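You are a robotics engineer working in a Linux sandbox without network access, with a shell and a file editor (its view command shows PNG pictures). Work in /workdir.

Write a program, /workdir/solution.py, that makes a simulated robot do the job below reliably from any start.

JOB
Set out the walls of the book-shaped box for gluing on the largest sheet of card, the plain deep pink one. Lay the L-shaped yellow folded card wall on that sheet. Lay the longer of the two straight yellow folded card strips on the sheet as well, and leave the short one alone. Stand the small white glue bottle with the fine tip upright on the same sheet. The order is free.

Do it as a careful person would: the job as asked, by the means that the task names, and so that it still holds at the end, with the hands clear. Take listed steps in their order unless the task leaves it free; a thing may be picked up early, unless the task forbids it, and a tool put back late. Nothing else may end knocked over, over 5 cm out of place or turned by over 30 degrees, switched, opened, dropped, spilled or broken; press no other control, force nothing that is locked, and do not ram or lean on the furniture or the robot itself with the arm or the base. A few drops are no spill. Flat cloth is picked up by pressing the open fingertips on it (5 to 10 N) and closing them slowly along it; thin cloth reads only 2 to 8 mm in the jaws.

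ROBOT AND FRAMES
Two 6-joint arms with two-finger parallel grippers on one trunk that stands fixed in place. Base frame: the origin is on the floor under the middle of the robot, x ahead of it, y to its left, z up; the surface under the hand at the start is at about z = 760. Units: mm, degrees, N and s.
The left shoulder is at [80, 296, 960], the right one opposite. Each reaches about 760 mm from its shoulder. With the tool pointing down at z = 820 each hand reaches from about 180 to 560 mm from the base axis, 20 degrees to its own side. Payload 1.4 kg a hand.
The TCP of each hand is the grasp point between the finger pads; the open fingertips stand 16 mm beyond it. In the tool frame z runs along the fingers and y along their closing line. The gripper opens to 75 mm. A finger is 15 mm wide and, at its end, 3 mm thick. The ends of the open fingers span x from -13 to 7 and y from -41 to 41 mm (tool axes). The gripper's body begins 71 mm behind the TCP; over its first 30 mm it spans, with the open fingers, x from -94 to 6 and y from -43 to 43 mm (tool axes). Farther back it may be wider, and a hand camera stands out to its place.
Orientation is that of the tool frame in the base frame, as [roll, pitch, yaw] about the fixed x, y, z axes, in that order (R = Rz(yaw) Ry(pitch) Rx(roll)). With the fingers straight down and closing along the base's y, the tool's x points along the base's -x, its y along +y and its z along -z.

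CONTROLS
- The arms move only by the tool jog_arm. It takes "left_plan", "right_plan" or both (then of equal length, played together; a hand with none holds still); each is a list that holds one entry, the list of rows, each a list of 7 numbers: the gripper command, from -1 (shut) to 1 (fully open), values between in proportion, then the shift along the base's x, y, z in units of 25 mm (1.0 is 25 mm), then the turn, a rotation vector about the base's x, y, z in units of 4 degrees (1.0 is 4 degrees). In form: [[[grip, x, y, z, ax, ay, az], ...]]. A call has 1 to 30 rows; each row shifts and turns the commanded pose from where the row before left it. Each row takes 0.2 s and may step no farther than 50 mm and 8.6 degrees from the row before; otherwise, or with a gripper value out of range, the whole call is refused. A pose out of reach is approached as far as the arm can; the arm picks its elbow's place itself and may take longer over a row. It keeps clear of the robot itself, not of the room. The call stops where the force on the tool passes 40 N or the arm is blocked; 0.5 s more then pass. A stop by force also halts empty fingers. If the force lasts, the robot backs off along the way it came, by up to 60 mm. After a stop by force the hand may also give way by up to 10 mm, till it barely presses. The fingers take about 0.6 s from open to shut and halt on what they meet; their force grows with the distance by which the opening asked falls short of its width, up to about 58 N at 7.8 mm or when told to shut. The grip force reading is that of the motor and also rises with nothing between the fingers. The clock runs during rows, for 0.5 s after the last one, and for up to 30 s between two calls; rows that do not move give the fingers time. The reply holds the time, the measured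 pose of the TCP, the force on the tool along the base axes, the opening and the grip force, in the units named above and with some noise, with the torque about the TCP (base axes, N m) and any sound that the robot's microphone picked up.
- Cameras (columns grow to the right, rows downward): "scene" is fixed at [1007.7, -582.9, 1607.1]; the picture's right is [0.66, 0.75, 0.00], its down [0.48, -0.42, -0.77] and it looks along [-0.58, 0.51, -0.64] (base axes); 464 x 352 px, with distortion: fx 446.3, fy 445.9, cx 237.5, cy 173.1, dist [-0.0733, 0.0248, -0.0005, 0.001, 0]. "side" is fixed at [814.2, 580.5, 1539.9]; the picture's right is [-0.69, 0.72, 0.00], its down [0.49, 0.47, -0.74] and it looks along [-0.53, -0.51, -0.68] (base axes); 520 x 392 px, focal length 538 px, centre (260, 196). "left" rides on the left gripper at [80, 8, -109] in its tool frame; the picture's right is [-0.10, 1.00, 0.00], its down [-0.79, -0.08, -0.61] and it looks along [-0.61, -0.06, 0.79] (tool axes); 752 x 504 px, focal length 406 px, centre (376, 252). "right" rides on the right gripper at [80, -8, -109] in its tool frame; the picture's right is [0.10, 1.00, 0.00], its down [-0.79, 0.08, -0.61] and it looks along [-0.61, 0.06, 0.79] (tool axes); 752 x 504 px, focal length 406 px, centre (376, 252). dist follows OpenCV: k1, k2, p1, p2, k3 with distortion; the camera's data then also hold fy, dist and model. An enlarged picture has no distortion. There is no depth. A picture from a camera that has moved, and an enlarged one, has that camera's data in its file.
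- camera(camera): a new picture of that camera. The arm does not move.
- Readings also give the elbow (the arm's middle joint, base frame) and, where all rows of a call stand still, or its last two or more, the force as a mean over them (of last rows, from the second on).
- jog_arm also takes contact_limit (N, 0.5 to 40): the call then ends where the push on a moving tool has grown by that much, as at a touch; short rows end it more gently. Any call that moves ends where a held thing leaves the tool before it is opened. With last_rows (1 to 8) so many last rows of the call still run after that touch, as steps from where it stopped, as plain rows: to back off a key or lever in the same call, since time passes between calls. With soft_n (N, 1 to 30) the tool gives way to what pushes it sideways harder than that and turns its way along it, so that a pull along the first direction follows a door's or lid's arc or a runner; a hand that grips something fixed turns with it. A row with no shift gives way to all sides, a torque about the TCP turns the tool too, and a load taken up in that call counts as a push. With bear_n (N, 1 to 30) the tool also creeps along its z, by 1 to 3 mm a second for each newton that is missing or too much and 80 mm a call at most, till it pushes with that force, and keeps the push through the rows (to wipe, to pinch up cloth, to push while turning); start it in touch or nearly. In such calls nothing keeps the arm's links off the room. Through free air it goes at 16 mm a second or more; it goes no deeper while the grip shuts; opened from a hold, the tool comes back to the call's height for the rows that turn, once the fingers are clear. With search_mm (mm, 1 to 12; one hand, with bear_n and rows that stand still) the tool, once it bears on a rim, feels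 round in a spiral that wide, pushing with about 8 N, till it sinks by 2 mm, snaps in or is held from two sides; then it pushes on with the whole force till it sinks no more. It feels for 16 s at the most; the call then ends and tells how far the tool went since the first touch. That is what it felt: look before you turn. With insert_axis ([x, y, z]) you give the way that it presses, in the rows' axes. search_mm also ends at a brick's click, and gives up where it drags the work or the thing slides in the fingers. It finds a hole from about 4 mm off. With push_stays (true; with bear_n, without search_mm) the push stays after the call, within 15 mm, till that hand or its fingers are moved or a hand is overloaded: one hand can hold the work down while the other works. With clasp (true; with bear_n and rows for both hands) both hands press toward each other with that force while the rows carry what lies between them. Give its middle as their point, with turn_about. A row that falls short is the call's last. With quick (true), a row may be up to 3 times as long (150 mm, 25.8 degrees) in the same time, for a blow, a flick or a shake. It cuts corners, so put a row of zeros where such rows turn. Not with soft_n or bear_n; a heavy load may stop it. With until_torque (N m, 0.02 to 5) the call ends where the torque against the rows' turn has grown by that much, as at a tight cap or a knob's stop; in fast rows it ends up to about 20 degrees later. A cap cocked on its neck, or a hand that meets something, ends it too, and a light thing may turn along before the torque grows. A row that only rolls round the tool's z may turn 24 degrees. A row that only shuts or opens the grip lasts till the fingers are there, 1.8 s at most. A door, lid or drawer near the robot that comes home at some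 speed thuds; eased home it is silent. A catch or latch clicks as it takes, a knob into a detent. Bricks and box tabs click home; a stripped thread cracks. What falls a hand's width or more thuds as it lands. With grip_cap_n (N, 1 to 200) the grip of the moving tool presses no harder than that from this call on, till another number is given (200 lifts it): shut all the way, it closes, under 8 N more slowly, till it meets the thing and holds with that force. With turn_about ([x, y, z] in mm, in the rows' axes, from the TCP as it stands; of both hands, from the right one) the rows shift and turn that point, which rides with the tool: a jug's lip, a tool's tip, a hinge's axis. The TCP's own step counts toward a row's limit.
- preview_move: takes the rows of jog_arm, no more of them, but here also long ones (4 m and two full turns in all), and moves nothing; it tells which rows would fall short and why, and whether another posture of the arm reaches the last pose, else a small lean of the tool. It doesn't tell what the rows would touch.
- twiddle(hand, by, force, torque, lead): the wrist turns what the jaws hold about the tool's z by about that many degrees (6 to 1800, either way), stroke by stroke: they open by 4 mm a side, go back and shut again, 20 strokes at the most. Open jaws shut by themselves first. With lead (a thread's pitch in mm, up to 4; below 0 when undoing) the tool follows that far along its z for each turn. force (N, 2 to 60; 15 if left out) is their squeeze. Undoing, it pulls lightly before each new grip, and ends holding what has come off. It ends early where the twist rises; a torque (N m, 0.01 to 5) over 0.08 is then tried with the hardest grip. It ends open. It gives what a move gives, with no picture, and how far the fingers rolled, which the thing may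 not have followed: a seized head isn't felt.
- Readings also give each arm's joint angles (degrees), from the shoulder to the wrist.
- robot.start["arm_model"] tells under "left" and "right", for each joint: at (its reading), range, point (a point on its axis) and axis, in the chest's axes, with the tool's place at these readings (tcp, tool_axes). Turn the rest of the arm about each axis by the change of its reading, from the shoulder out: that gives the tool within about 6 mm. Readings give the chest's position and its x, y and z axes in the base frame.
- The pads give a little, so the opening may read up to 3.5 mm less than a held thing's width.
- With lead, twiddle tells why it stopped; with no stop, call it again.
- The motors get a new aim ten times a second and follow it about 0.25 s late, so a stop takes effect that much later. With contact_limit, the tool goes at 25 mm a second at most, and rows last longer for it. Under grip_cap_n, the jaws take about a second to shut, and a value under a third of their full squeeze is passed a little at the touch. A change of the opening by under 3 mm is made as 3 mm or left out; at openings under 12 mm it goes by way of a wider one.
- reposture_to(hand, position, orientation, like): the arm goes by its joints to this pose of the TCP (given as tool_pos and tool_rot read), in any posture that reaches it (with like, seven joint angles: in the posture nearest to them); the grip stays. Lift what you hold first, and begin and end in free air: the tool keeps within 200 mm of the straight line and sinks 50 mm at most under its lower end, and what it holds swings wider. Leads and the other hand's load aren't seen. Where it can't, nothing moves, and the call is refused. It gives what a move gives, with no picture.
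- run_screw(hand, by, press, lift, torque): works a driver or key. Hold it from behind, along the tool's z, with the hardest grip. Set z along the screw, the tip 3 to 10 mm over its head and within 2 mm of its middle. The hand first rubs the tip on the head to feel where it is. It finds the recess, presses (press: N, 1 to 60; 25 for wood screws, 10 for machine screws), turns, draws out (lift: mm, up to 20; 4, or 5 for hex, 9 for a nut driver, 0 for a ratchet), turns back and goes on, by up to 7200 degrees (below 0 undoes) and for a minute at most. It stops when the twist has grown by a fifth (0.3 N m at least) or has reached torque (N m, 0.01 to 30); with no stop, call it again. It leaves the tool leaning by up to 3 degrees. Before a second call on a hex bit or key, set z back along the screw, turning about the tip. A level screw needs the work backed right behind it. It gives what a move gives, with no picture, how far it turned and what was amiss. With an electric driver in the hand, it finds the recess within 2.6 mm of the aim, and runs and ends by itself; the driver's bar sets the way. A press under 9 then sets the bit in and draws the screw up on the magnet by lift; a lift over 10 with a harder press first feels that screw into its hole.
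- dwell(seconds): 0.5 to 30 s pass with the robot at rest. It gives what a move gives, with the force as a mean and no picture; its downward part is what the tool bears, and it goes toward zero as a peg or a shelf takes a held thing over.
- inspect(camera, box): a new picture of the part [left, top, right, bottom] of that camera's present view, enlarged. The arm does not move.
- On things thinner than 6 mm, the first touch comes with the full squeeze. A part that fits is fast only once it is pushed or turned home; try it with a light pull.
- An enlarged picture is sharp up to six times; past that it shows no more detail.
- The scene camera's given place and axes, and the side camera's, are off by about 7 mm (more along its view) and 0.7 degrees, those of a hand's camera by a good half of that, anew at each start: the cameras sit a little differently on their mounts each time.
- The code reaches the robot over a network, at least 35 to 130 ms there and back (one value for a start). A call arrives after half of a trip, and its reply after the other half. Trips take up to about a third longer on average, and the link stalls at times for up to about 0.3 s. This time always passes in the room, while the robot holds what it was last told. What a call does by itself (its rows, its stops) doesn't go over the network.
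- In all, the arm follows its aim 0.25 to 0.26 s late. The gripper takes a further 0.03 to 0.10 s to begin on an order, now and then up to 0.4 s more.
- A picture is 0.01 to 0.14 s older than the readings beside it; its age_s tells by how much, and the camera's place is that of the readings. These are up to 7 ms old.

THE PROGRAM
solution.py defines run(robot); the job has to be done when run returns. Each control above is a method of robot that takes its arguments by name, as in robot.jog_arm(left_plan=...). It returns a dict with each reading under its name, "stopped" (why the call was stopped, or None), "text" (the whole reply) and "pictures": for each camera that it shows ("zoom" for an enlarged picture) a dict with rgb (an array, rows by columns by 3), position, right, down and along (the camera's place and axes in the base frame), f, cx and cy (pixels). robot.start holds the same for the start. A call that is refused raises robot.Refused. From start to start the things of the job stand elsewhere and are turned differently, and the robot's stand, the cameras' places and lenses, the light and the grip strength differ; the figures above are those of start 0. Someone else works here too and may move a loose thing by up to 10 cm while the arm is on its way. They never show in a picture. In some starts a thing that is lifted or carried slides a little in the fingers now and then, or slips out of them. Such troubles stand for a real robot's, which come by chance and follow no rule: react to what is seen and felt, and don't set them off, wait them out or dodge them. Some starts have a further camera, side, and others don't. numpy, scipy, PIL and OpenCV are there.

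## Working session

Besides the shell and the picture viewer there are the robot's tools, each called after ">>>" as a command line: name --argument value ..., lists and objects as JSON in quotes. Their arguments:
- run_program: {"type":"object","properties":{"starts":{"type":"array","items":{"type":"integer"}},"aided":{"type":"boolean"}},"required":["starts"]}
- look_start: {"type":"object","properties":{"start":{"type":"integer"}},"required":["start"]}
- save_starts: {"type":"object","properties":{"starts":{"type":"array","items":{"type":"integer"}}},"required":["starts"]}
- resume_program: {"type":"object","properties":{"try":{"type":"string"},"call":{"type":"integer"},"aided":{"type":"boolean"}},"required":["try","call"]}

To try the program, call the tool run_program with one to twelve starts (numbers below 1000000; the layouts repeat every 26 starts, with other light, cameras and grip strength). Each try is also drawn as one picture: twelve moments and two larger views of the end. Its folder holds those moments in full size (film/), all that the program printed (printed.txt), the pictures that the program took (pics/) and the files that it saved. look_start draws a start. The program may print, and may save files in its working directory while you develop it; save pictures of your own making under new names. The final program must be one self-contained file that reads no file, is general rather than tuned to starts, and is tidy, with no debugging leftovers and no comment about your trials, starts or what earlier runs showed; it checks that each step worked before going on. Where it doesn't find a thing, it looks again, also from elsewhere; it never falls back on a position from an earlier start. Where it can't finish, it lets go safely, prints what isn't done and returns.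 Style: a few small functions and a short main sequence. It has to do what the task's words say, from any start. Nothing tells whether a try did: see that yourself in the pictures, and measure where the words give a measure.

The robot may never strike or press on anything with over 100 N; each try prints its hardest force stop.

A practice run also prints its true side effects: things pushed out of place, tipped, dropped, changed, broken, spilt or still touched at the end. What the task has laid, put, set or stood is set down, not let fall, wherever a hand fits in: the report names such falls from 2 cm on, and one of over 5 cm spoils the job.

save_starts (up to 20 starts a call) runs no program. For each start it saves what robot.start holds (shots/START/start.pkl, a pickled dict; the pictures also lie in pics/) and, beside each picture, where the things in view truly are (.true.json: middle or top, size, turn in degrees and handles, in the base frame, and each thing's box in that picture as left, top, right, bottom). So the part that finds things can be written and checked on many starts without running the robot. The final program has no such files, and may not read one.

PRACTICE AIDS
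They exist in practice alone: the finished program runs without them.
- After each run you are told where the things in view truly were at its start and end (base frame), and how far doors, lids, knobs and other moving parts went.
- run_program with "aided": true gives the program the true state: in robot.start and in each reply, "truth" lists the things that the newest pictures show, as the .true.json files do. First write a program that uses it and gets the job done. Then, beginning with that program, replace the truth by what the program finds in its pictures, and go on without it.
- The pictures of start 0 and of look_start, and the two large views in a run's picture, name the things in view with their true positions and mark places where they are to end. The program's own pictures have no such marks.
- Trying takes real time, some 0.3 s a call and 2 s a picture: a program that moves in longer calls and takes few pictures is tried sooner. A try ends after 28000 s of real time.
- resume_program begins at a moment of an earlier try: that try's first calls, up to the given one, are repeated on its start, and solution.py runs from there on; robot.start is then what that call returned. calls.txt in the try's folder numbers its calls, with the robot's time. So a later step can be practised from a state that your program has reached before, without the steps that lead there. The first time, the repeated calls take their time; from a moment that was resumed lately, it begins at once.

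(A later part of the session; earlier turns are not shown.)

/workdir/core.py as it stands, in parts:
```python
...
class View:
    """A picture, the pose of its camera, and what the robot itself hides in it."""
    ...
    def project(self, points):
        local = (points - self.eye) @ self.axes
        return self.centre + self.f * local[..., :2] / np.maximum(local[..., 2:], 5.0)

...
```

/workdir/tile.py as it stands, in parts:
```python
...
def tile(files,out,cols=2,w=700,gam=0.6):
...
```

```bash
cd /workdir && cat src/3_view.py
```

```text
# ---------------------------------------------------------------- pictures

class View:
    """A picture, the pose of its camera, and what the robot itself hides in it."""

    def __init__(self, camera, picture, joints=None):
        self.camera, self.joints, self.f = camera, joints, picture["f"]
        self.centre = np.array([picture["cx"], picture["cy"]])
        self.given = np.array(picture["position"]), np.array([picture[k] for k in ("right", "down", "along")]).T
        self.eye, self.axes = self.given
        self.rgb = np.ascontiguousarray(picture["rgb"])
        if "dist" in picture:
            lens = np.array([[self.f, 0, picture["cx"]], [0, picture.get("fy", self.f), picture["cy"]], [0, 0, 1]])
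            self.rgb = cv2.undistort(self.rgb, lens, np.array(picture["dist"], float))
        self.size = np.array(self.rgb.shape[1::-1])
        self.open = np.ones(self.rgb.shape[:2], np.uint8)
        smooth = cv2.GaussianBlur(self.rgb.astype(np.float32), (0, 0), 1.2)
        r, g, b = cv2.split(smooth)
        self.hue = np.degrees(np.arctan2(np.sqrt(3) * (g - b), 2 * r - g - b))
        self.value = smooth.max(-1)
        self.saturation = (self.value - smooth.min(-1)) / (self.value + 3)

    def aim(self, mount, offsets=None):
        """Corrects the camera's pose for its seat on the mount and for the joint offsets."""
        eye, axes = self.given
        self.eye, self.axes = eye + axes @ mount[:3], axes @ turn(mount[3:])
        if self.joints:
            self.eye, self.axes = bent(self.eye, self.axes, *self.joints, offsets)

    def project(self, points):
        local = (points - self.eye) @ self.axes
        return self.centre + self.f * local[..., :2] / np.maximum(local[..., 2:], 5.0)

    def ground(self, pixels, z=TABLE):
        """Where the rays through pixels meet the level z."""
        flat = (pixels - self.centre) / self.f
        rays = flat @ self.axes[:, :2].T + self.axes[:, 2]
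        return self.eye + rays * ((z - self.eye[2]) / np.minimum(rays[..., 2:], -0.02))

    def hide(self, points, margin):
        """Marks the outline of a convex piece of the robot as hidden."""
        ahead = points[(points - self.eye) @ self.axes[:, 2] > 20]
        if len(ahead) > 2:
            hull = cv2.convexHull(self.project(ahead).clip(-5000, 5000).astype(np.int32))
            cv2.fillConvexPoly(self.open, hull, 0)
            cv2.polylines(self.open, [hull], True, 0, margin)


def hand_pieces(width):
    """Convex pieces of the gripper in the tool frame."""
    inner = width / 2
    finger = np.vstack([box((-13, 6), (inner, inner + 3), [FINGERTIP]), box([6], [inner + 18], [-45]),
                        box((-94, 6), (inner, inner + 22), [-64])])
    return [finger, finger * (1, -1, 1), box((-94, 6), (-60, 60), (-62, -100))]


def arm_pieces(arm):
    """Convex pieces round the links of an arm, in the base frame."""
    place, axes = arm.true_frame()
    _, shoulder, elbow, fore, wrist, _ = arm.kin.solve(place, axes)[1]
    ball = np.vstack([np.eye(3), -np.eye(3), box((-1, 1), (-1, 1), (-1, 1)) / np.sqrt(3)])
    palm, lens = place + axes @ (-44, 0, -100), place + axes @ (84, 0, -114)
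    links = [(shoulder - 80 * UP, shoulder, 60), (shoulder, elbow, 55), (elbow, fore, 70), (fore, wrist, 85),
             (wrist, palm, 45), (palm, lens, 25)]
    return [np.vstack([a + radius * ball, b + radius * ball]) for a, b, radius in links]


PLATFORM = box((-100, 185), (-435, 435), (800, 880))


class Rig:
    """The robot with its latest readings and its calibration."""

    def __init__(self, robot):
        self.robot, self.reply = robot, robot.start
        self.arms = {side: Arm(self, side) for side in ("right", "left")}
        self.mounts = {camera: np.zeros(6) for camera in robot.start["pictures"]}
        self.first = {camera: self.view(camera, picture) for camera, picture in robot.start["pictures"].items()}
        self.fixed = [camera for camera in self.first if camera not in self.arms]

    def view(self, camera, picture):
        own = self.arms.get(camera)
        view = View(camera, picture, own.kin.solve(*own.reading())[1:3] if own else None)
        self.aim(view)
        view.hide(PLATFORM, 1)
        for arm in self.arms.values():
            place, axes = arm.true_frame()
            for piece in hand_pieces(arm.width):
                view.hide(place + piece @ axes.T, 8 if self.mounts[camera].any() or not own else 36)
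            for piece in [] if arm is own else arm_pieces(arm):
                view.hide(piece, 1)
        return view

    def aim(self, view):
        view.aim(self.mounts[view.camera], self.arms[view.camera].offsets if view.joints else None)

    def look(self, camera):
        return self.view(camera, self.robot.camera(camera=camera)["pictures"][camera])

    def zoom(self, camera, points):
        """An enlarged picture of a fixed camera that takes in these points, if it can see any."""
        whole = self.first[camera]
        self.aim(whole)
        pixels = whole.project(points)
        low, high = pixels.min(0).clip(0, whole.size), pixels.max(0).clip(0, whole.size)
        if (high - low).min() < 25:
            return None
        reply = self.robot.inspect(camera=camera, box=[int(v) for v in (*low, *high)])
        return self.view(camera, reply["pictures"]["zoom"])


def vantage(arm, point, swing, pitch, distance):
    """A hand pose from which the hand's camera sees a point above the fingertips, or None."""
    bearing = np.degrees(np.arctan2(*(point - arm.kin.base)[1::-1]))
    options = []
    for lean, back, aside in product(np.arange(-5.0, 41, 5), (1.0, 0.85, 0.7), (1.0, 0.6, 0.3, 0.0)):
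        hand = np.array([0, 0, 0, bearing + swing * aside, lean])
        hand[:3] = point - frame(hand)[1] @ ((80, 0, -109) + distance * back * np.array([-0.42, 0, 0.91]))
        if hand[2] > TRAVEL_Z - 15 and arm.kin.room(hand) > 3 and self_clearance(hand) > 15:
            options.append((abs(lean - pitch) + 60 * (1 - back) + 30 * (1 - aside), list(hand)))
    return np.array(min(options)[1]) if options else None


def look_from(rig, arm, hand):
    arm.rise(TRAVEL_Z)
    arm.move(hand, 36.0)
    return rig.look(arm.side)


# ---------------------------------------------------------------- the sheet and the calibration

def sheet_mask(view):
    """The largest deep pink patch on the desk."""
    pink = (view.hue > -45) & (view.hue < 12) & (view.saturation > 0.2) & (view.value > 25) & (view.open > 0)
    nearby = cv2.dilate(view.saturation * pink, np.ones((7, 7)))
    pink = cv2.morphologyEx((pink & (view.saturation > 0.55 * nearby)).astype(np.uint8), cv2.MORPH_OPEN, np.ones((5, 5)))
    count, labels, stats, middles = cv2.connectedComponentsWithStats(pink)
    spots = view.ground(middles[1:], SHEET_Z)
    areas = stats[1:, cv2.CC_STAT_AREA] * (np.hypot(spots[:, 0], spots[:, 1]) < 900)
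    if count < 2 or areas.max() < 400:
        return np.zeros_like(pink)
    main = np.argmax(areas)
    same = (areas > 0.08 * areas[main]) & (np.linalg.norm(spots - spots[main], axis=1) < 230)
    same &= np.array([view.saturation[labels == i + 1].mean() if same[i] else 0 for i in range(count - 1)]) \
        > 0.7 * view.saturation[labels == main + 1].mean()
    return np.isin(labels, np.flatnonzero(same) + 1).astype(np.uint8)


def sheet_edge(view):
    """Pixels on the sheet's outline, leaving out where the robot or the picture's rim cuts it."""
    outline = cv2.morphologyEx(sheet_mask(view), cv2.MORPH_GRADIENT, np.ones((3, 3)))
    free = cv2.erode(view.open, np.ones((9, 9)), borderValue=0)
    pixels = np.argwhere(outline & free)[:, ::-1].astype(float)
    return pixels[np.random.default_rng(0).permutation(len(pixels))[:250]]


def beyond_edge(points, sheet):
    return (np.abs(relative(points, sheet)[..., :2]) - SHEET_HALF).max(-1)


def fit_sheet(views):
    """The sheet's pose from its outline in the pictures, or None."""
    points = np.vstack([view.ground(sheet_edge(view), SHEET_Z) for view in views])
    if len(points) < 100:
        return None
    middle, size, yaw = cv2.minAreaRect(points[:, :2].astype(np.float32))
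    fits = []
    for quarter, corner in product((0, 1), product((-1, 1), repeat=2)):
        spare = SHEET_HALF - np.roll(size, quarter) / 2
        guess = [*placed(spare * corner, (*middle, yaw + 90 * quarter)), yaw + 90 * quarter]
        guess = least_squares(lambda pose: beyond_edge(points, pose), guess, loss="cauchy", f_scale=8).x
        fits.append(least_squares(lambda pose: beyond_edge(points, pose), guess, loss="cauchy", f_scale=2))
    best = min(fits, key=lambda fit: fit.cost)
    return np.array([*best.x[:2], wrap(best.x[2], 180)]) if np.median(np.abs(best.fun)) < 12 else None


def fingertips(views):
    """Pixels of the two open fingertips: the tops of what stays dark in all of a hand's pictures."""
    light = np.median([view.value for view in views], axis=0) / 2 + np.max([view.value for view in views], axis=0) / 2
    tips = []
    for left in (215, 435):
        patch = light[165:255, left:left + 100]
        dark = patch < (np.percentile(patch, 3) + np.median(patch)) / 2
        _, labels = cv2.connectedComponents(dark.astype(np.uint8))
        rows, columns = np.nonzero((labels == labels[-1, np.argmin(patch[-1])]) & dark)
        if len(rows) < 200:
            return None
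        tips.append((left + columns[rows <= rows.min() + 2].mean(), 165 + rows.min()))
    return np.array(tips)


def adjust(rig, views, sheet):
    """Fits the joint offsets, the cameras' seats and the sheet's pose to the sheet's outline."""
    cameras, arms = list(rig.mounts), list(rig.arms.values())
    edges = [sheet_edge(view) for view in views]
    tips = []
    for arm in arms:
        seen = fingertips([view for view in views if view.camera == arm.side] + [rig.first[arm.side]])
        place, axes = arm.reading()
        probe = rig.look(arm.side)
        probe.joints = None
        if seen is not None:
            tips.append((probe, place + box([3.5], (-39, 39), [FINGERTIP]) @ axes.T, seen))
    spread = [[15, 15, 2]] + [[1, 1.5, 1.5, 2.5, 2.5, 2.5]] * len(arms)
    spread += [[3, 3, 5, 0.35, 0.35, 0.35] if camera in rig.arms else [5, 5, 9, 0.6, 0.6, 0.6] for camera in cameras]
    spread = np.concatenate(spread)

    def misfit(scaled, softness):
        values = scaled * spread
        for arm, offsets in zip(arms, values[3:].reshape(-1, 6)):
            arm.offsets = offsets
        rig.mounts = dict(zip(cameras, values[3:].reshape(-1, 6)[len(arms):]))
        errors = []
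        for view, edge in zip(views, edges):
            rig.aim(view)
            errors.append(beyond_edge(view.ground(edge, SHEET_Z), sheet + values[:3]))
        errors = np.concatenate(errors)
        errors = [np.sign(errors) * softness * np.sqrt(np.log1p((errors / softness) ** 2)) / 5]
        for probe, points, seen in tips:
            rig.aim(probe)
            errors.append(np.tanh((probe.project(points) - seen).ravel() / 30) * 20)
        return np.concatenate([*errors, scaled])

    scaled = np.zeros(len(spread))
    for softness in (20, 5, 2):
        scaled = least_squares(misfit, scaled, args=(softness,), max_nfev=12).x
    misfit(scaled, 2)
    sheet = sheet + (scaled * spread)[:3]
    off = [np.median(np.abs(beyond_edge(view.ground(edge, SHEET_Z), sheet))) for view, edge in zip(views, edges) if len(edge)]
    return sheet, np.array(off)


def sheet_corners(sheet, rim):
    return placed(box(*[(-half - rim, half + rim) for half in SHEET_HALF], [SHEET_Z]), sheet)


def calibrate(rig):
    """Lets all cameras look at the sheet, the hands' from several sides, and makes them agree."""
    for arm in rig.arms.values():
        arm.park()
    sheet = fit_sheet([rig.look(camera) for camera in rig.fixed])
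    views = [rig.zoom(camera, sheet_corners(sheet, 40)) for camera in rig.fixed]
    for arm in rig.arms.values():
        for swing, pitch, distance in ((45, 5, 370), (0, 30, 330), (-30, 15, 350), (15, 0, 280)):
            aim = placed(np.array([0, 0, SHEET_Z]), sheet)
            hand = vantage(arm, aim, swing * arm.outward, pitch, distance)
            if hand is not None:
                views.append(look_from(rig, arm, hand))
        arm.park()
    sheet, off = adjust(rig, [view for view in views if view], sheet)
    print("calib", sheet.round(1), off.round(1), {s: a.offsets.round(1) for s, a in rig.arms.items()}, {c: m.round(1) for c, m in rig.mounts.items()})
    return sheet
```

```bash
cd /workdir && cat src/5_plan.py src/6_act.py; cat truth.py aided.py dev.py showlog.py tplan.py
```

```text
# ---------------------------------------------------------------- planning

Move = namedtuple("Move", "arm thing grasp pitch spot")
PITCHES = np.array([0.0, 10.0, 18.0, 25.0, 31.0, 37.0])


def hand_balls(width):
    """Balls (x, y, z, radius) in the tool frame that fill the fingers, the body and the camera."""
    finger = np.array([(2, 3, 11, 5), (-8, 3, 11, 5), (1, 4, -3, 6), (-13, 4, -3, 6), (0, 7, -20, 8), (-22, 6, -20, 8),
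                       (-2, 10, -42, 11), (-38, 8, -42, 11), (-2, 12, -62, 12), (-62, 8, -58, 10), (-88, 8, -68, 10)], float)
    finger[:, 1] += width / 2
    body = [(-8, 0, -85, 14), (-44, 0, -95, 24), (-84, 0, -85, 14), (-44, 0, -150, 40), (40, 0, -114, 9), (84, 0, -114, 21)]
    return np.vstack([body, finger, finger * (1, -1, 1, 1)])


def hand_in_room(hand, width):
    place, axes = frame(hand)
    balls = hand_balls(width)
    return place[..., None, :] + balls[:, :3] @ np.swapaxes(axes, -1, -2), balls[:, 3]


def self_clearance(hand):
    """Gap between the hand and the robot's platform, or between the hand's body and the desk."""
    middles, radii = hand_in_room(hand, OPEN)
    outside = np.abs(middles - PLATFORM.mean(0)) - np.ptp(PLATFORM, axis=0) / 2
    platform = np.linalg.norm(np.maximum(outside, 0), axis=-1) - radii
    return np.minimum(platform.min(-1), (middles[..., :6, 2] - radii[:6]).min(-1) - TABLE)


def gap(middles, radii, filled):
    """Least distance between balls and upright posts; sets of either broadcast."""
    middles, filled = middles[..., :, None, :].astype(np.float32), filled[..., None, :, :].astype(np.float32)
    across = np.hypot(middles[..., 0] - filled[..., 0], middles[..., 1] - filled[..., 1]) - filled[..., 3]
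    above = middles[..., 2] - TABLE - filled[..., 2]
    distance = np.hypot(np.maximum(across, 0), np.maximum(above, 0)) + np.minimum(np.maximum(across, above), 0)
    return (distance - radii[:, None].astype(np.float32)).min((-1, -2))


def posts_of(things):
    far_away = np.array([[-5000.0, 0, 0, 0]])
    return np.vstack([far_away] + [placed(thing.shape.posts, thing.pose) for thing in things])


def underside(shape, poses, height):
    """Balls along the bottom of a thing that is held at this height."""
    middles = placed(shape.posts[:, :3], poses[..., None, :])
    middles[..., 2] = TABLE + height + shape.posts[:, 3]
    return middles, shape.posts[:, 3]


def grasp_pose(grasp, pitch, pose, level=TABLE):
    """The hand's pose for a grasp on a thing in that pose; the grasp's z is that of the fingertips."""
    tips = FINGERTIP * np.cos(np.radians(pitch)) + 5 * np.sin(np.radians(pitch))
    x, y, z = np.moveaxis(placed(grasp[..., :3], pose), -1, 0)
    return np.stack(np.broadcast_arrays(x, y, level + z + tips, grasp[..., 3] + pose[..., 2], pitch), -1)


def raised(hand, height):
    return hand + np.array([0, 0, height, 0, 0])


def backed_off(hand, distance=95.0):
    """The pose farther back along the fingers, from where the camera sees the grasp."""
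    return np.concatenate([hand[..., :3] - distance * frame(hand)[1][..., 2], hand[..., 3:]], -1)


def rim_margin(shape, poses, sheet):
    """How far inside the sheet's edges a thing lies; below zero it hangs over."""
    corners = placed(np.vstack(shape.parts), poses[..., None, :])
    return -beyond_edge(corners, sheet).max(-1)


def risk(margin, scale):
    """A cost that is 1 at no margin and fades with it."""
    return np.exp(-np.maximum(margin / scale, 0)) - 2 * np.minimum(margin / scale, 0)


def reach_cost(arm, hand, height):
    room = np.minimum(arm.kin.room(hand), arm.kin.room(raised(hand, height)))
    return np.where(room > 0, 0.6 * risk(room, 10), np.inf)


def pick_options(arms, thing, obstacles):
    """Grasps that an arm can reach without touching anything: (cost, arm, grasp, pitch)."""
    shape, options = thing.shape, []
    grasps = np.array([(*placed(g[:3], (0, 0, yaw)), g[3] + yaw) for g in shape.grasps for yaw in shape.turns])
    hands = grasp_pose(grasps[:, None], PITCHES, thing.pose)
    clear = np.minimum(gap(*hand_in_room(hands, shape.opening), obstacles), self_clearance(hands) - 5)
    clear = np.minimum(clear, self_clearance(backed_off(hands)) - 5)
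    behind, radii = hand_in_room(hands, shape.opening)
    clear = np.minimum(clear, gap(behind[..., :6, :], radii[:6], posts_of([thing])) + 5)
    off_centre = np.linalg.norm(grasps[:, :2] - shape.posts[:, :2].mean(0), axis=1)[:, None]
    cost = 3 * risk(clear, 5) + (off_centre / 100) ** 2 + (PITCHES / 60) ** 2
    for arm in arms:
        total = cost + reach_cost(arm, hands, 100) + np.where(arm.kin.room(backed_off(hands)) > 0, 0, np.inf)
        options += [(total[g, p], arm, grasps[g], PITCHES[p]) for g, p in np.argwhere(total < 12)]
    return options


def sheet_spots(shape, sheet):
    """Poses on the sheet, with the cost of their nearness to its edges."""
    step = 10 if len(shape.turns) < 3 else 16
    poses = box(np.arange(-80, 81, step), np.arange(-128, 129, 16), np.arange(0, 360, 15 if len(shape.turns) < 3 else 30))
    poses = placed(poses, sheet) + (0, 0, sheet[2])
    margin = rim_margin(shape, poses, sheet)
    return poses[margin > -12], 3 * risk(margin[margin > -12], 8)


def best_moves(arms, thing, others, sheet, count):
    """The cheapest ways to move one thing, each to a different spot: (costs, moves)."""
    obstacles = posts_of(others)
    spots, cost = sheet_spots(thing.shape, sheet)
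    cost = cost + 3 * risk(gap(*underside(thing.shape, spots, 0), obstacles), 7)
    spots, cost = spots[cost < 14], cost[cost < 14]
    options = sorted(pick_options(arms, thing, obstacles), key=lambda option: option[0])[:160]
    if not options or not len(spots):
        return np.zeros(0), []
    table = np.array([base + reach_cost(arm, grasp_pose(grasp, pitch, spots), 70) for base, arm, grasp, pitch in options])
    cost = cost + table.min(0)
    found = {}
    for s in np.argsort(cost)[:int(np.isfinite(cost).sum())]:
        _, arm, grasp, pitch = options[np.argmin(table[:, s])]
        kind = (*np.round(spots[s, :2] / 8), round(spots[s, 2]) % 360 if len(thing.shape.turns) < 3 else 0)
        found.setdefault(kind, (cost[s], Move(arm, thing, grasp, pitch, spots[s])))
        if len(found) == count:
            break
    moves = [move for _, move in found.values()]
    if not moves:
        return np.zeros(0), []
    clear = gap(*hand_in_room(place_hands(moves), thing.shape.opening), obstacles)
    return np.array([cost for cost, _ in found.values()]) + 3 * risk(clear, 7), moves


def place_hands(moves):
    return np.array([grasp_pose(move.grasp, move.pitch, move.spot, SHEET_Z) for move in moves])


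def crowding(earlier, later):
    """The cost of each pair of moves for how near the later one comes to the thing set down before."""
    shape, spots = later[0].thing.shape, np.array([move.spot for move in later])
    bottom, hands = underside(shape, spots, 0), hand_in_room(place_hands(later), shape.opening)
    standing = [placed(move.thing.shape.posts, move.spot) for move in earlier]
    return np.array([3 * risk(gap(*bottom, filled), 7) + 3 * risk(gap(*hands, filled), 7) for filled in standing])


def plan_in_order(arms, todo, done, sheet):
    """The cheapest set of moves for these things in this order: (cost, moves)."""
    lists = [best_moves(arms, thing, done + todo[i + 1:], sheet, 200) for i, thing in enumerate(todo)]
    if not all(moves for _, moves in lists):
        return np.inf, []
    total = sum(np.ix_(*[costs.astype(np.float32) for costs, _ in lists]))
    for a, b in combinations(range(len(todo)), 2):
        total += np.expand_dims(crowding(lists[a][1], lists[b][1]), [i for i in range(len(todo)) if i not in (a, b)])
    best = np.unravel_index(np.argmin(total), total.shape)
    return total[best], [moves[i] for i, (_, moves) in zip(best, lists)]


def plan(arms, todo, done, sheet):
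    """Moves for all things still to be set out, so that each leaves room for the later ones."""
    best = np.inf, []
    for order in permutations(todo):
        best = min(best, plan_in_order(arms, list(order), done, sheet), key=lambda found: found[0])
        if best[0] < 2.0 * len(todo):
            break
    return best


# ---------------------------------------------------------------- moving a thing

def carry_height(move, obstacles):
    """The lowest height at which the thing and the hand pass everything on the way."""
    start, end = grasp_pose(move.grasp, move.pitch, move.thing.pose), place_hands([move])[0]
    hands = move.arm.kin.path(start, end, np.linspace(0, 1, 25))
    poses = np.column_stack([hands[:, :2], hands[:, 3] - move.grasp[3]])
    poses[:, :2] = placed(-move.grasp[:2], poses)
    for height in (18, 30, 42, 56, 72, 100):
        clear = np.minimum(gap(*underside(move.thing.shape, poses, height), obstacles),
                           gap(*hand_in_room(raised(hands, height), 30), obstacles))
        if clear.min() > 12:
            break
    return height


def pick(rig, move, refine):
    arm, shape = move.arm, move.thing.shape
    hand = grasp_pose(move.grasp, move.pitch, move.thing.pose)
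    above = backed_off(hand)
    arm.opening = shape.opening
    arm.rise(TRAVEL_Z)
    arm.move(raised(above, max(TRAVEL_Z - above[2], 0)), 36.0)
    arm.reach(above, tolerance=4)
    thing = refine(rig.look(arm.side), move.thing)
    hand = grasp_pose(move.grasp, move.pitch, thing.pose)
    arm.reach(raised(hand, 40), 20.0, 2.5)
    arm.reach(hand, 10.0)
    print('  at grasp', (arm.hand() - hand).round(1), rig.reply[arm.side + '_contact_force'])
    rig.look(arm.side)
    arm.grip(0, grip_cap_n=shape.squeeze)
    arm.jog([[0] * 6] * 4)
    print('  shut', arm.width, rig.reply[arm.side + '_finger_force'], rig.reply[arm.side + '_contact_force'])
    return move._replace(thing=thing)


def put(rig, move, obstacles):
    arm, shape = move.arm, move.thing.shape
    height = carry_height(move, obstacles)
    target = place_hands([move])[0]
    arm.reach(raised(arm.hand(), height), 10.0, 4)
    print('  lifted', height, arm.width)
    rig.look(arm.side)
    arm.reach(raised(target, height), 18.0, 3)
    print('  carried', arm.width)
    rig.look(arm.side)
    rig.zoom('scene', target[:3] + box((-120, 120), (-120, 120), (-20, 80)))
    arm.reach(raised(target, 1), 8.0)
    print('  at spot', (arm.hand() - target).round(1), rig.reply[arm.side + '_contact_force'], arm.width)
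    arm.grip(shape.opening, 8)
    arm.move(raised(arm.hand(), 25), 10.0)
    arm.rise(TRAVEL_Z, 20.0)



def true_things(truth):
    T = {t['name']: t for t in truth}
    out = {}
    if 'fine-tip glue bottle' in T:
        t = T['fine-tip glue bottle']; out['bottle'] = Thing(BOTTLE, np.array([*t['centre'][:2], 0.]))
    if 'long folded card strip' in T:
        t = T['long folded card strip']; flat = t['tilt'] > 70
        out['strip'] = Thing(STRIP if flat else STRIP_ON_EDGE, np.array([*placed(np.array([-3., -3. if flat else 0]), (*t['centre'][:2], t['yaw'])), t['yaw']]))
    if 'folded card corner' in T:
        t = T['folded card corner']; out['wall'] = Thing(WALL, np.array([*t['centre'][:2], t['yaw']]))
    if 'sheet of card' in T:
        t = T['sheet of card']; out['sheet'] = np.array([*t['centre'][:2], t['yaw']])
    return out

import pickle
class Spy:
    def __init__(s, robot):
        s.robot, s.start, s.truth, s.Refused = robot, robot.start, {}, robot.Refused
        s.note(robot.start)
    def note(s, r):
        for t in r.get('truth', []):
            if t['name'] != 'yellow fold': s.truth[t['name']] = t
    def __getattr__(s, name):
        def call(**kw):
            r = getattr(s.robot, name)(**kw); s.note(r); return r
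        return call
LOG = []
_view = Rig.view
def logged(self, camera, picture):
    v = _view(self, camera, picture)
    LOG.append(dict(camera=camera, picture=picture, eye=v.eye, axes=v.axes, open=np.packbits(v.open), tag=TAG[0], truth=dict(getattr(self.robot, 'truth', {})), joints=v.joints, reading=self.arms[camera].reading() if v.joints else None, width=self.arms[camera].width if v.joints else None))
    return v
Rig.view = logged
TAG = ['calib']
def tiles(rig):
    for camera in rig.fixed:
        for x, y in product((320, 600), (-240, 60, 360)):
            if (x, y) != (600, 360): rig.zoom(camera, box((x - 160, x + 160), (y - 180, y + 180), (TABLE, TABLE + 60)))
def run(robot):
    robot = Spy(robot)
    rig = Rig(robot)
    try:
        sheet = calibrate(rig)
        T = true_things(robot.truth.values())
        print('true sheet', T['sheet']); sheet0 = T['sheet']
        def now():
            out = {}
            for k, t in true_things(robot.truth.values()).items():
                pose = t if k == 'sheet' else t.pose
                pose = np.array([*placed(relative(pose[:2], sheet0), sheet), pose[2] - sheet0[2] + sheet[2]])
                out[k] = pose if k == 'sheet' else Thing(t.shape, pose)
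            return out
        TAG[0] = 'survey0'; tiles(rig)
        names = ['bottle', 'strip', 'wall']; done = []
        while names:
            rig.look('scene')
            T = now()
            cost, moves = plan(list(rig.arms.values()), [T[n] for n in names], [T[n] for n in done], T['sheet'])
            move = moves[0]; name = [n for n in names if T[n] is move.thing][0]
            print(name, move.arm.side, move.grasp, move.pitch, move.spot, cost)
            TAG[0] = 'move ' + name
            move = pick(rig, move, lambda view, thing: now()[name])
            put(rig, move, posts_of([T[n] for n in names + done if n != name]))
            move.arm.park(); rig.zoom('scene', sheet_corners(sheet, 50))
            rig.look('scene')
            print('  result', [t for t in robot.truth.values() if name.replace('wall', 'corner') in t['name']][0])
            names.remove(name); done.append(name)
        TAG[0] = 'final'
        for camera in rig.fixed: rig.zoom(camera, sheet_corners(sheet, 50))
    finally:
        pickle.dump(LOG, open('log.pkl', 'wb'))
import pickle,json,glob,sys,time
exec(open('/workdir/core.py').read()); exec(open('/workdir/truth.py').read())
np.set_printoptions(precision=1,suppress=True,linewidth=200)
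class Fake:
    def __init__(s,n): s.start=pickle.load(open(f'/workdir/shots/{n}/start.pkl','rb'))
def truth_of(n): return true_things([t for f in glob.glob(f'/workdir/shots/{n}/pics/*.true.json') for t in json.load(open(f))['things']])
import pickle,sys,cv2,numpy as np
from tile import tile
run,tag=sys.argv[1:3]; cams=sys.argv[3].split(',') if len(sys.argv)>3 else None
ims=[]
for i,L in enumerate(pickle.load(open(f'runs/{run}/log.pkl','rb'))):
    c=L['camera']+('z' if L['camera'] in('scene','side') and L['picture']['f']>650 else '')
    if any(L['tag'].startswith(t) for t in tag.split(',')) and (not cams or c in cams):
        im=L['picture']['rgb'][...,::-1].copy(); o=np.unpackbits(L['open'])[:im.shape[0]*im.shape[1]].reshape(im.shape[:2])
        im[cv2.morphologyEx(o,cv2.MORPH_GRADIENT,np.ones((3,3)))>0]=(255,255,0)
        cv2.putText(im,f"{i} {L['camera']} {L['tag']}",(3,24),0,.8,(0,255,255),2); ims.append(im)
tile(ims,'v/a.png',int(sys.argv[4]) if len(sys.argv)>4 else 5,int(sys.argv[5]) if len(sys.argv)>5 else 310,.8)
exec(open('dev.py').read())
rig=Rig(Fake(0)); arms=list(rig.arms.values()); ims=[]
for n in range(26):
    T=truth_of(n); t=time.time()
    cost,moves=plan(arms,[T['bottle'],T['strip'],T['wall']],[],T['sheet'])
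    print(n,'%.1f %.1fs'%(cost,time.time()-t),[f"{m.thing.shape.name[0:4]} {m.arm.side[0]} p{m.pitch:.0f} m{rim_margin(m.thing.shape,m.spot,T['sheet']):.0f}" for m in moves])
    im=np.full((300,300,3),255,np.uint8); px=lambda p:(np.stack([150-p[...,1]/2.7,340-p[...,0]/2.5],-1)).astype(np.int32)
    cv2.fillConvexPoly(im,cv2.convexHull(px(sheet_corners(T['sheet'],0))),(200,170,255))
    for m in moves:
        for pose,col in((m.thing.pose,(160,160,160)),(m.spot,(0,150,150))):
            for part in m.thing.shape.parts: cv2.fillConvexPoly(im,cv2.convexHull(px(placed(part,pose))),col)
            h=grasp_pose(m.grasp,m.pitch,pose); p,R=frame(h)
            cv2.line(im,tuple(px(p)),tuple(px(p+R@(84,0,-114))),(255,0,0) if m.arm.side=='left' else (0,0,255),1)
    cv2.putText(im,str(n),(3,20),0,.7,(0,0,0),2); ims.append(im)
from tile import tile
tile(ims,'v/a.png',7,220,1)
```

```bash
cd /workdir && cat tile.py; python3 showlog.py 007_start15 survey0 scenez,sidez 5 380; ls runs; ls runs/007_start15 | head -30
```

```text
import sys,cv2,numpy as np
def tile(files,out,cols=2,w=700,gam=0.6):
    ims=[]
    for f in files:
        im=cv2.imread(f) if isinstance(f,str) else f
        im=(255*(im/255.)**gam).astype(np.uint8)
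        ims.append(cv2.resize(im,(w,int(im.shape[0]*w/im.shape[1])),interpolation=cv2.INTER_AREA if im.shape[1]>w else cv2.INTER_CUBIC))
        if isinstance(f,str): cv2.putText(ims[-1],f.split('/')[-1][:-4],(3,14),0,.5,(0,255,255),1)
    h=max(i.shape[0] for i in ims)
    ims=[np.pad(i,((0,h-i.shape[0]),(0,0),(0,0))) for i in ims]
    while len(ims)%cols: ims.append(ims[0]*0)
    cv2.imwrite(out,np.vstack([np.hstack(ims[i:i+cols]) for i in range(0,len(ims),cols)]))
if __name__=='__main__':
    tile(sys.argv[4:],sys.argv[1],int(sys.argv[2]),int(sys.argv[3]))
003_start0
004_start1
004_start21
004_start27
005_start1
005_start21
006_start6
007_start15
007_start16
007_start20
007_start25
calls.txt
film
film.png
log.pkl
pics
printed.txt
solution.py
```

View /workdir/v/a.png

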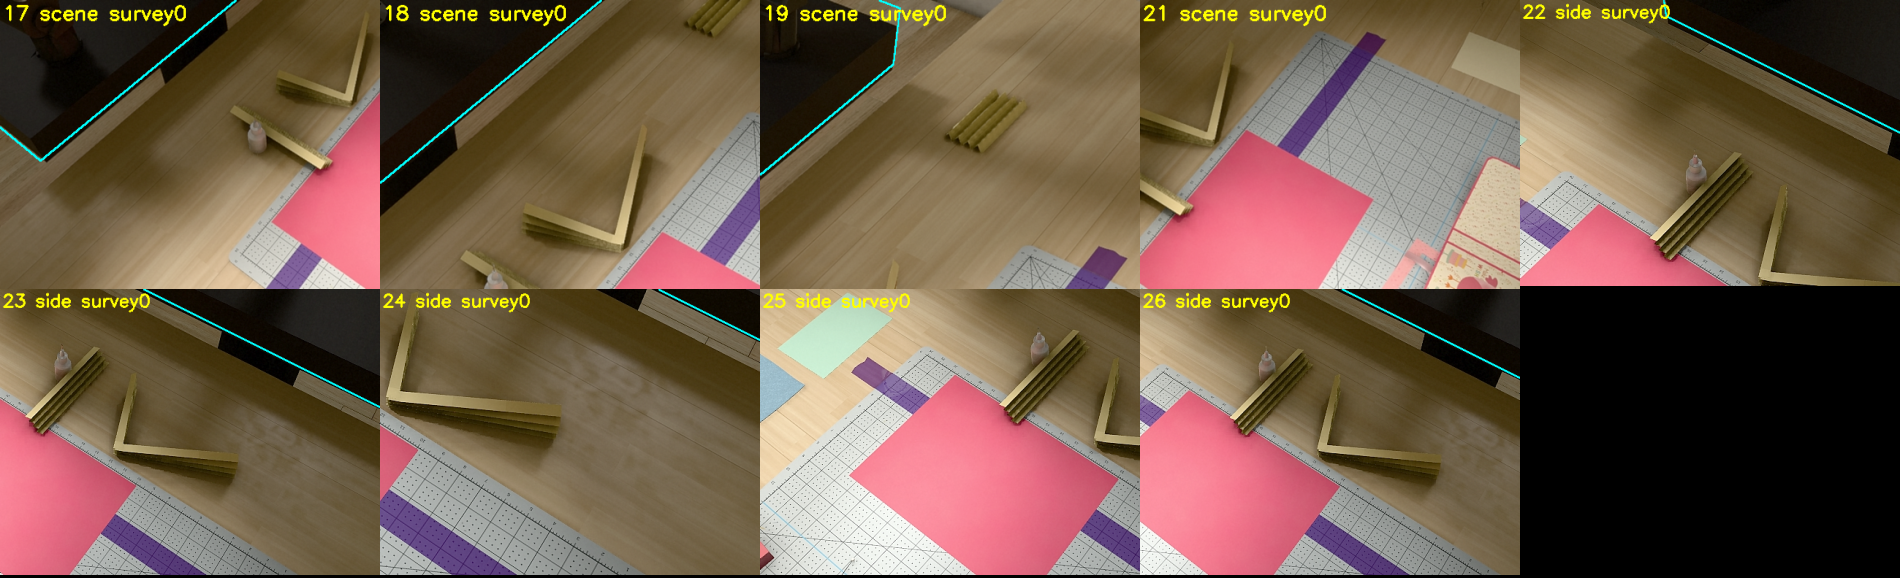

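```bash
cd /workdir && cat > logs.py <<'E'
exec(open('/workdir/dev.py').read())
from tile import tile
def load(run, tags=None, cams=None):
    out=[]
    for i,L in enumerate(pickle.load(open(f'/workdir/runs/{run}/log.pkl','rb'))):
        if tags and not any(L['tag'].startswith(t) for t in tags): continue
        if cams and L['camera'] not in cams: continue
        v=View(L['camera'],L['picture'],L['joints']); v.eye,v.axes=L['eye'],L['axes']
        h,w=v.rgb.shape[:2]; v.open=np.unpackbits(L['open'])[:h*w].reshape(h,w).copy()
        v.L=L; v.i=i; v.zoomed='dist' not in L['picture'] and (v.camera=='scene' or v.f>650)
        out.append(v)
    return out
RUNS=['006_start6','007_start15','007_start16','007_start20','007_start25']
E
cat > t.py <<'E'
exec(open('logs.py').read())
ims=[]
for r in RUNS:
    V=[v for v in load(r,['survey0'],['scene']) if v.zoomed][:2]+[v for v in load(r,['move wall','move strip'],['left','right'])][0:5:4]
    for v in V:
        w=(v.hue>20)&(v.hue<65)&(v.saturation>.15)&(v.open>0)
        m=np.median(v.hue[w]); ms=np.median(v.saturation[w])
        print(r,v.i,v.camera,v.size,'%.0f wood hue %.1f sat %.2f'%(v.f,m,ms))
        ims.append(v.rgb[...,::-1].copy())
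        ims.append(cv2.applyColorMap(((v.hue-m+8)/24*255).clip(0,255).astype(np.uint8),cv2.COLORMAP_JET)*(v.open[...,None]))
tile(ims,'v/a.png',8,250,.8)
E
python3 t.py
```

```text
006_start6 18 scene [464 354] 786 wood hue 46.0 sat 0.30
006_start6 19 scene [464 354] 883 wood hue 45.9 sat 0.48
006_start6 36 right [752 504] 406 wood hue 40.1 sat 0.38
006_start6 43 left [752 504] 406 wood hue 40.8 sat 0.47
007_start15 17 scene [464 354] 682 wood hue 37.7 sat 0.52
007_start15 18 scene [464 354] 914 wood hue 38.1 sat 0.53
007_start15 36 right [752 504] 406 wood hue 40.6 sat 0.53
007_start15 44 right [752 504] 406 wood hue 40.9 sat 0.55
007_start16 17 scene [464 354] 1063 wood hue 35.5 sat 0.40
007_start16 18 scene [464 354] 1072 wood hue 35.4 sat 0.39
007_start16 36 right [752 504] 406 wood hue 35.4 sat 0.41
007_start16 44 right [752 504] 406 wood hue 35.5 sat 0.39
007_start20 16 scene [464 354] 1168 wood hue 42.1 sat 0.26
007_start20 17 scene [464 354] 1035 wood hue 41.7 sat 0.26
007_start20 27 right [752 504] 406 wood hue 37.2 sat 0.37
007_start25 18 scene [464 354] 915 wood hue 39.5 sat 0.41
007_start25 19 scene [464 354] 781 wood hue 39.3 sat 0.39
007_start25 29 right [752 504] 406 wood hue 38.6 sat 0.38
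007_start25 37 right [752 504] 406 wood hue 38.7 sat 0.42
```

View /workdir/v/a.png

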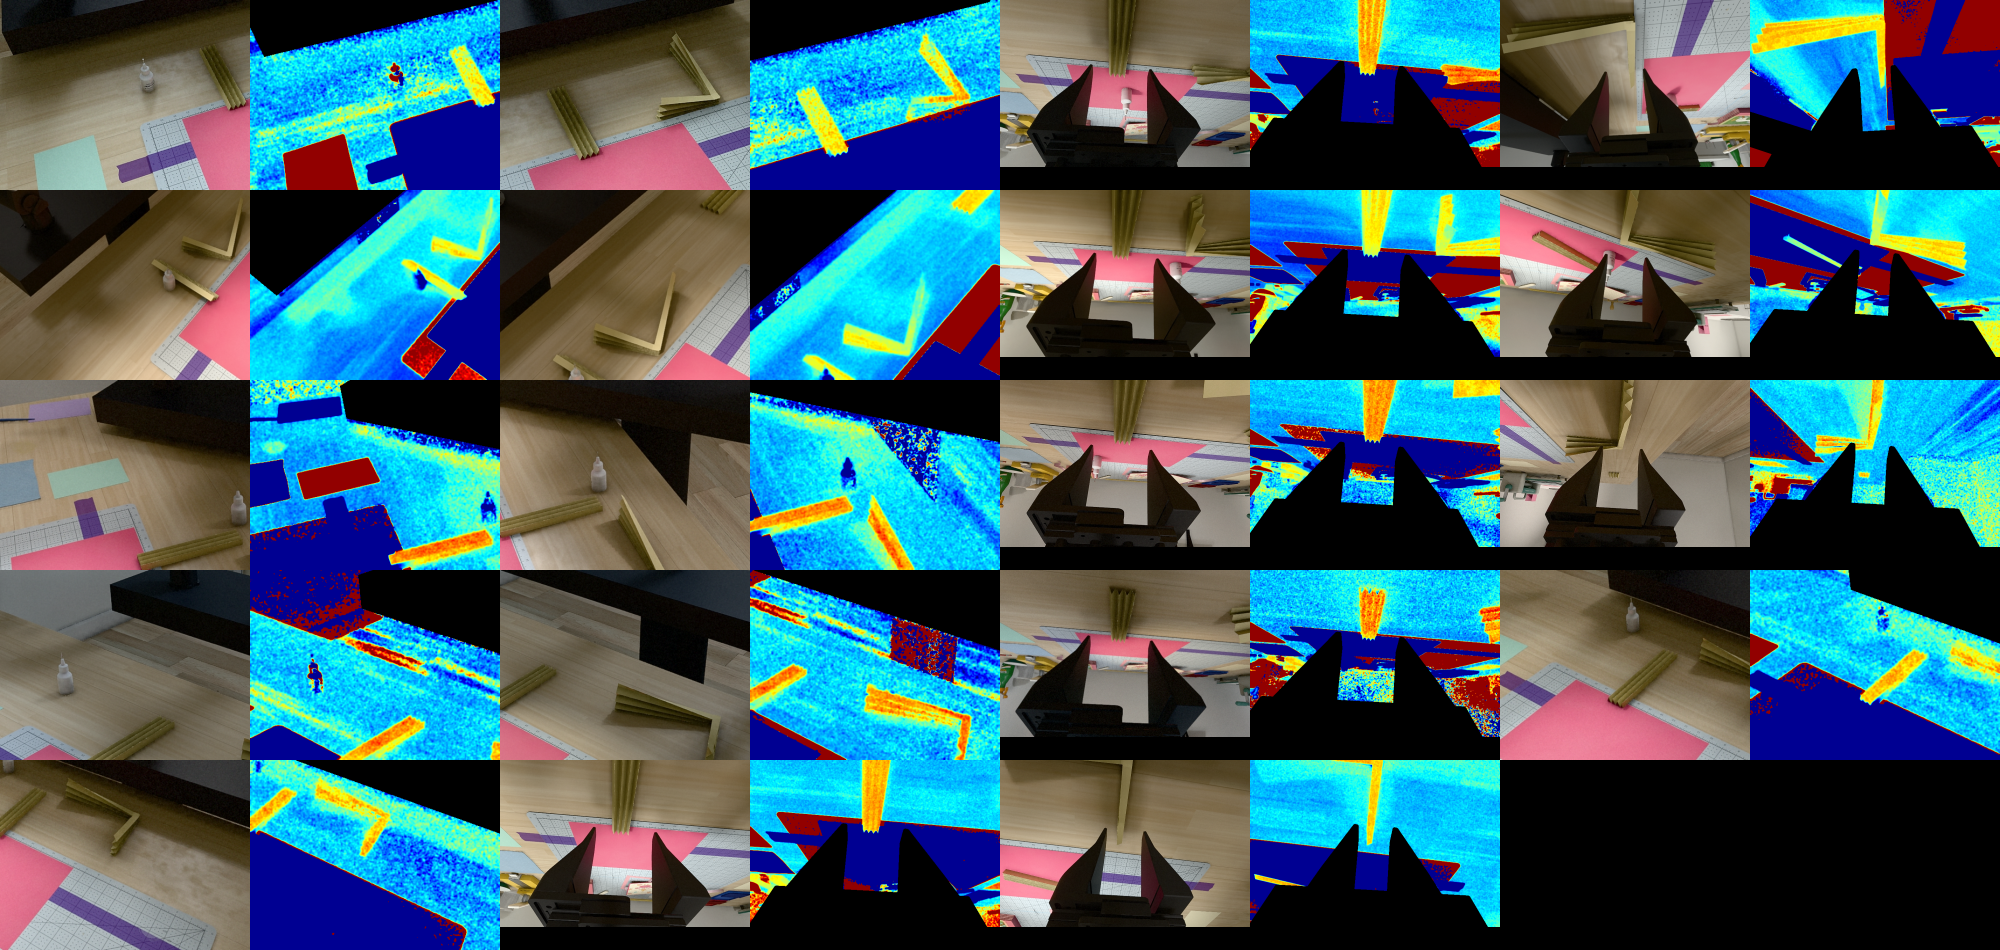

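```bash
cd /workdir && cat > t.py <<'E'
exec(open('logs.py').read())
ims=[]
for r in RUNS:
    V=load(r); k=0
    for v in V:
        t=v.L['truth'].get('fine-tip glue bottle')
        if not t or (v.camera in('scene','side') and not v.zoomed): continue
        if v.L['tag']=='calib' or v.L['tag'].startswith('move strip') and k>5: continue
        c=np.array(t['centre']); p=v.project(c); d=np.linalg.norm(c-v.eye); R=int(70*v.f/d)
        if (p<R*.5).any() or (p>v.size-R*.5).any() or not v.open[int(p[1]),int(p[0])] or d>450 and v.joints: continue
        im=cv2.getRectSubPix(v.rgb[...,::-1].copy(),(2*R,2*R),tuple(p)); im=cv2.resize(im,(160,160),interpolation=cv2.INTER_CUBIC)
        cv2.putText(im,f'{r[-2:]} {v.i} {v.camera[:2]}',(2,12),0,.45,(0,255,255),1); ims.append(im); k+=1
print(len(ims))
tile(ims[:60],'v/a.png',12,160,.7)
E
python3 t.py
```

```text
55
```

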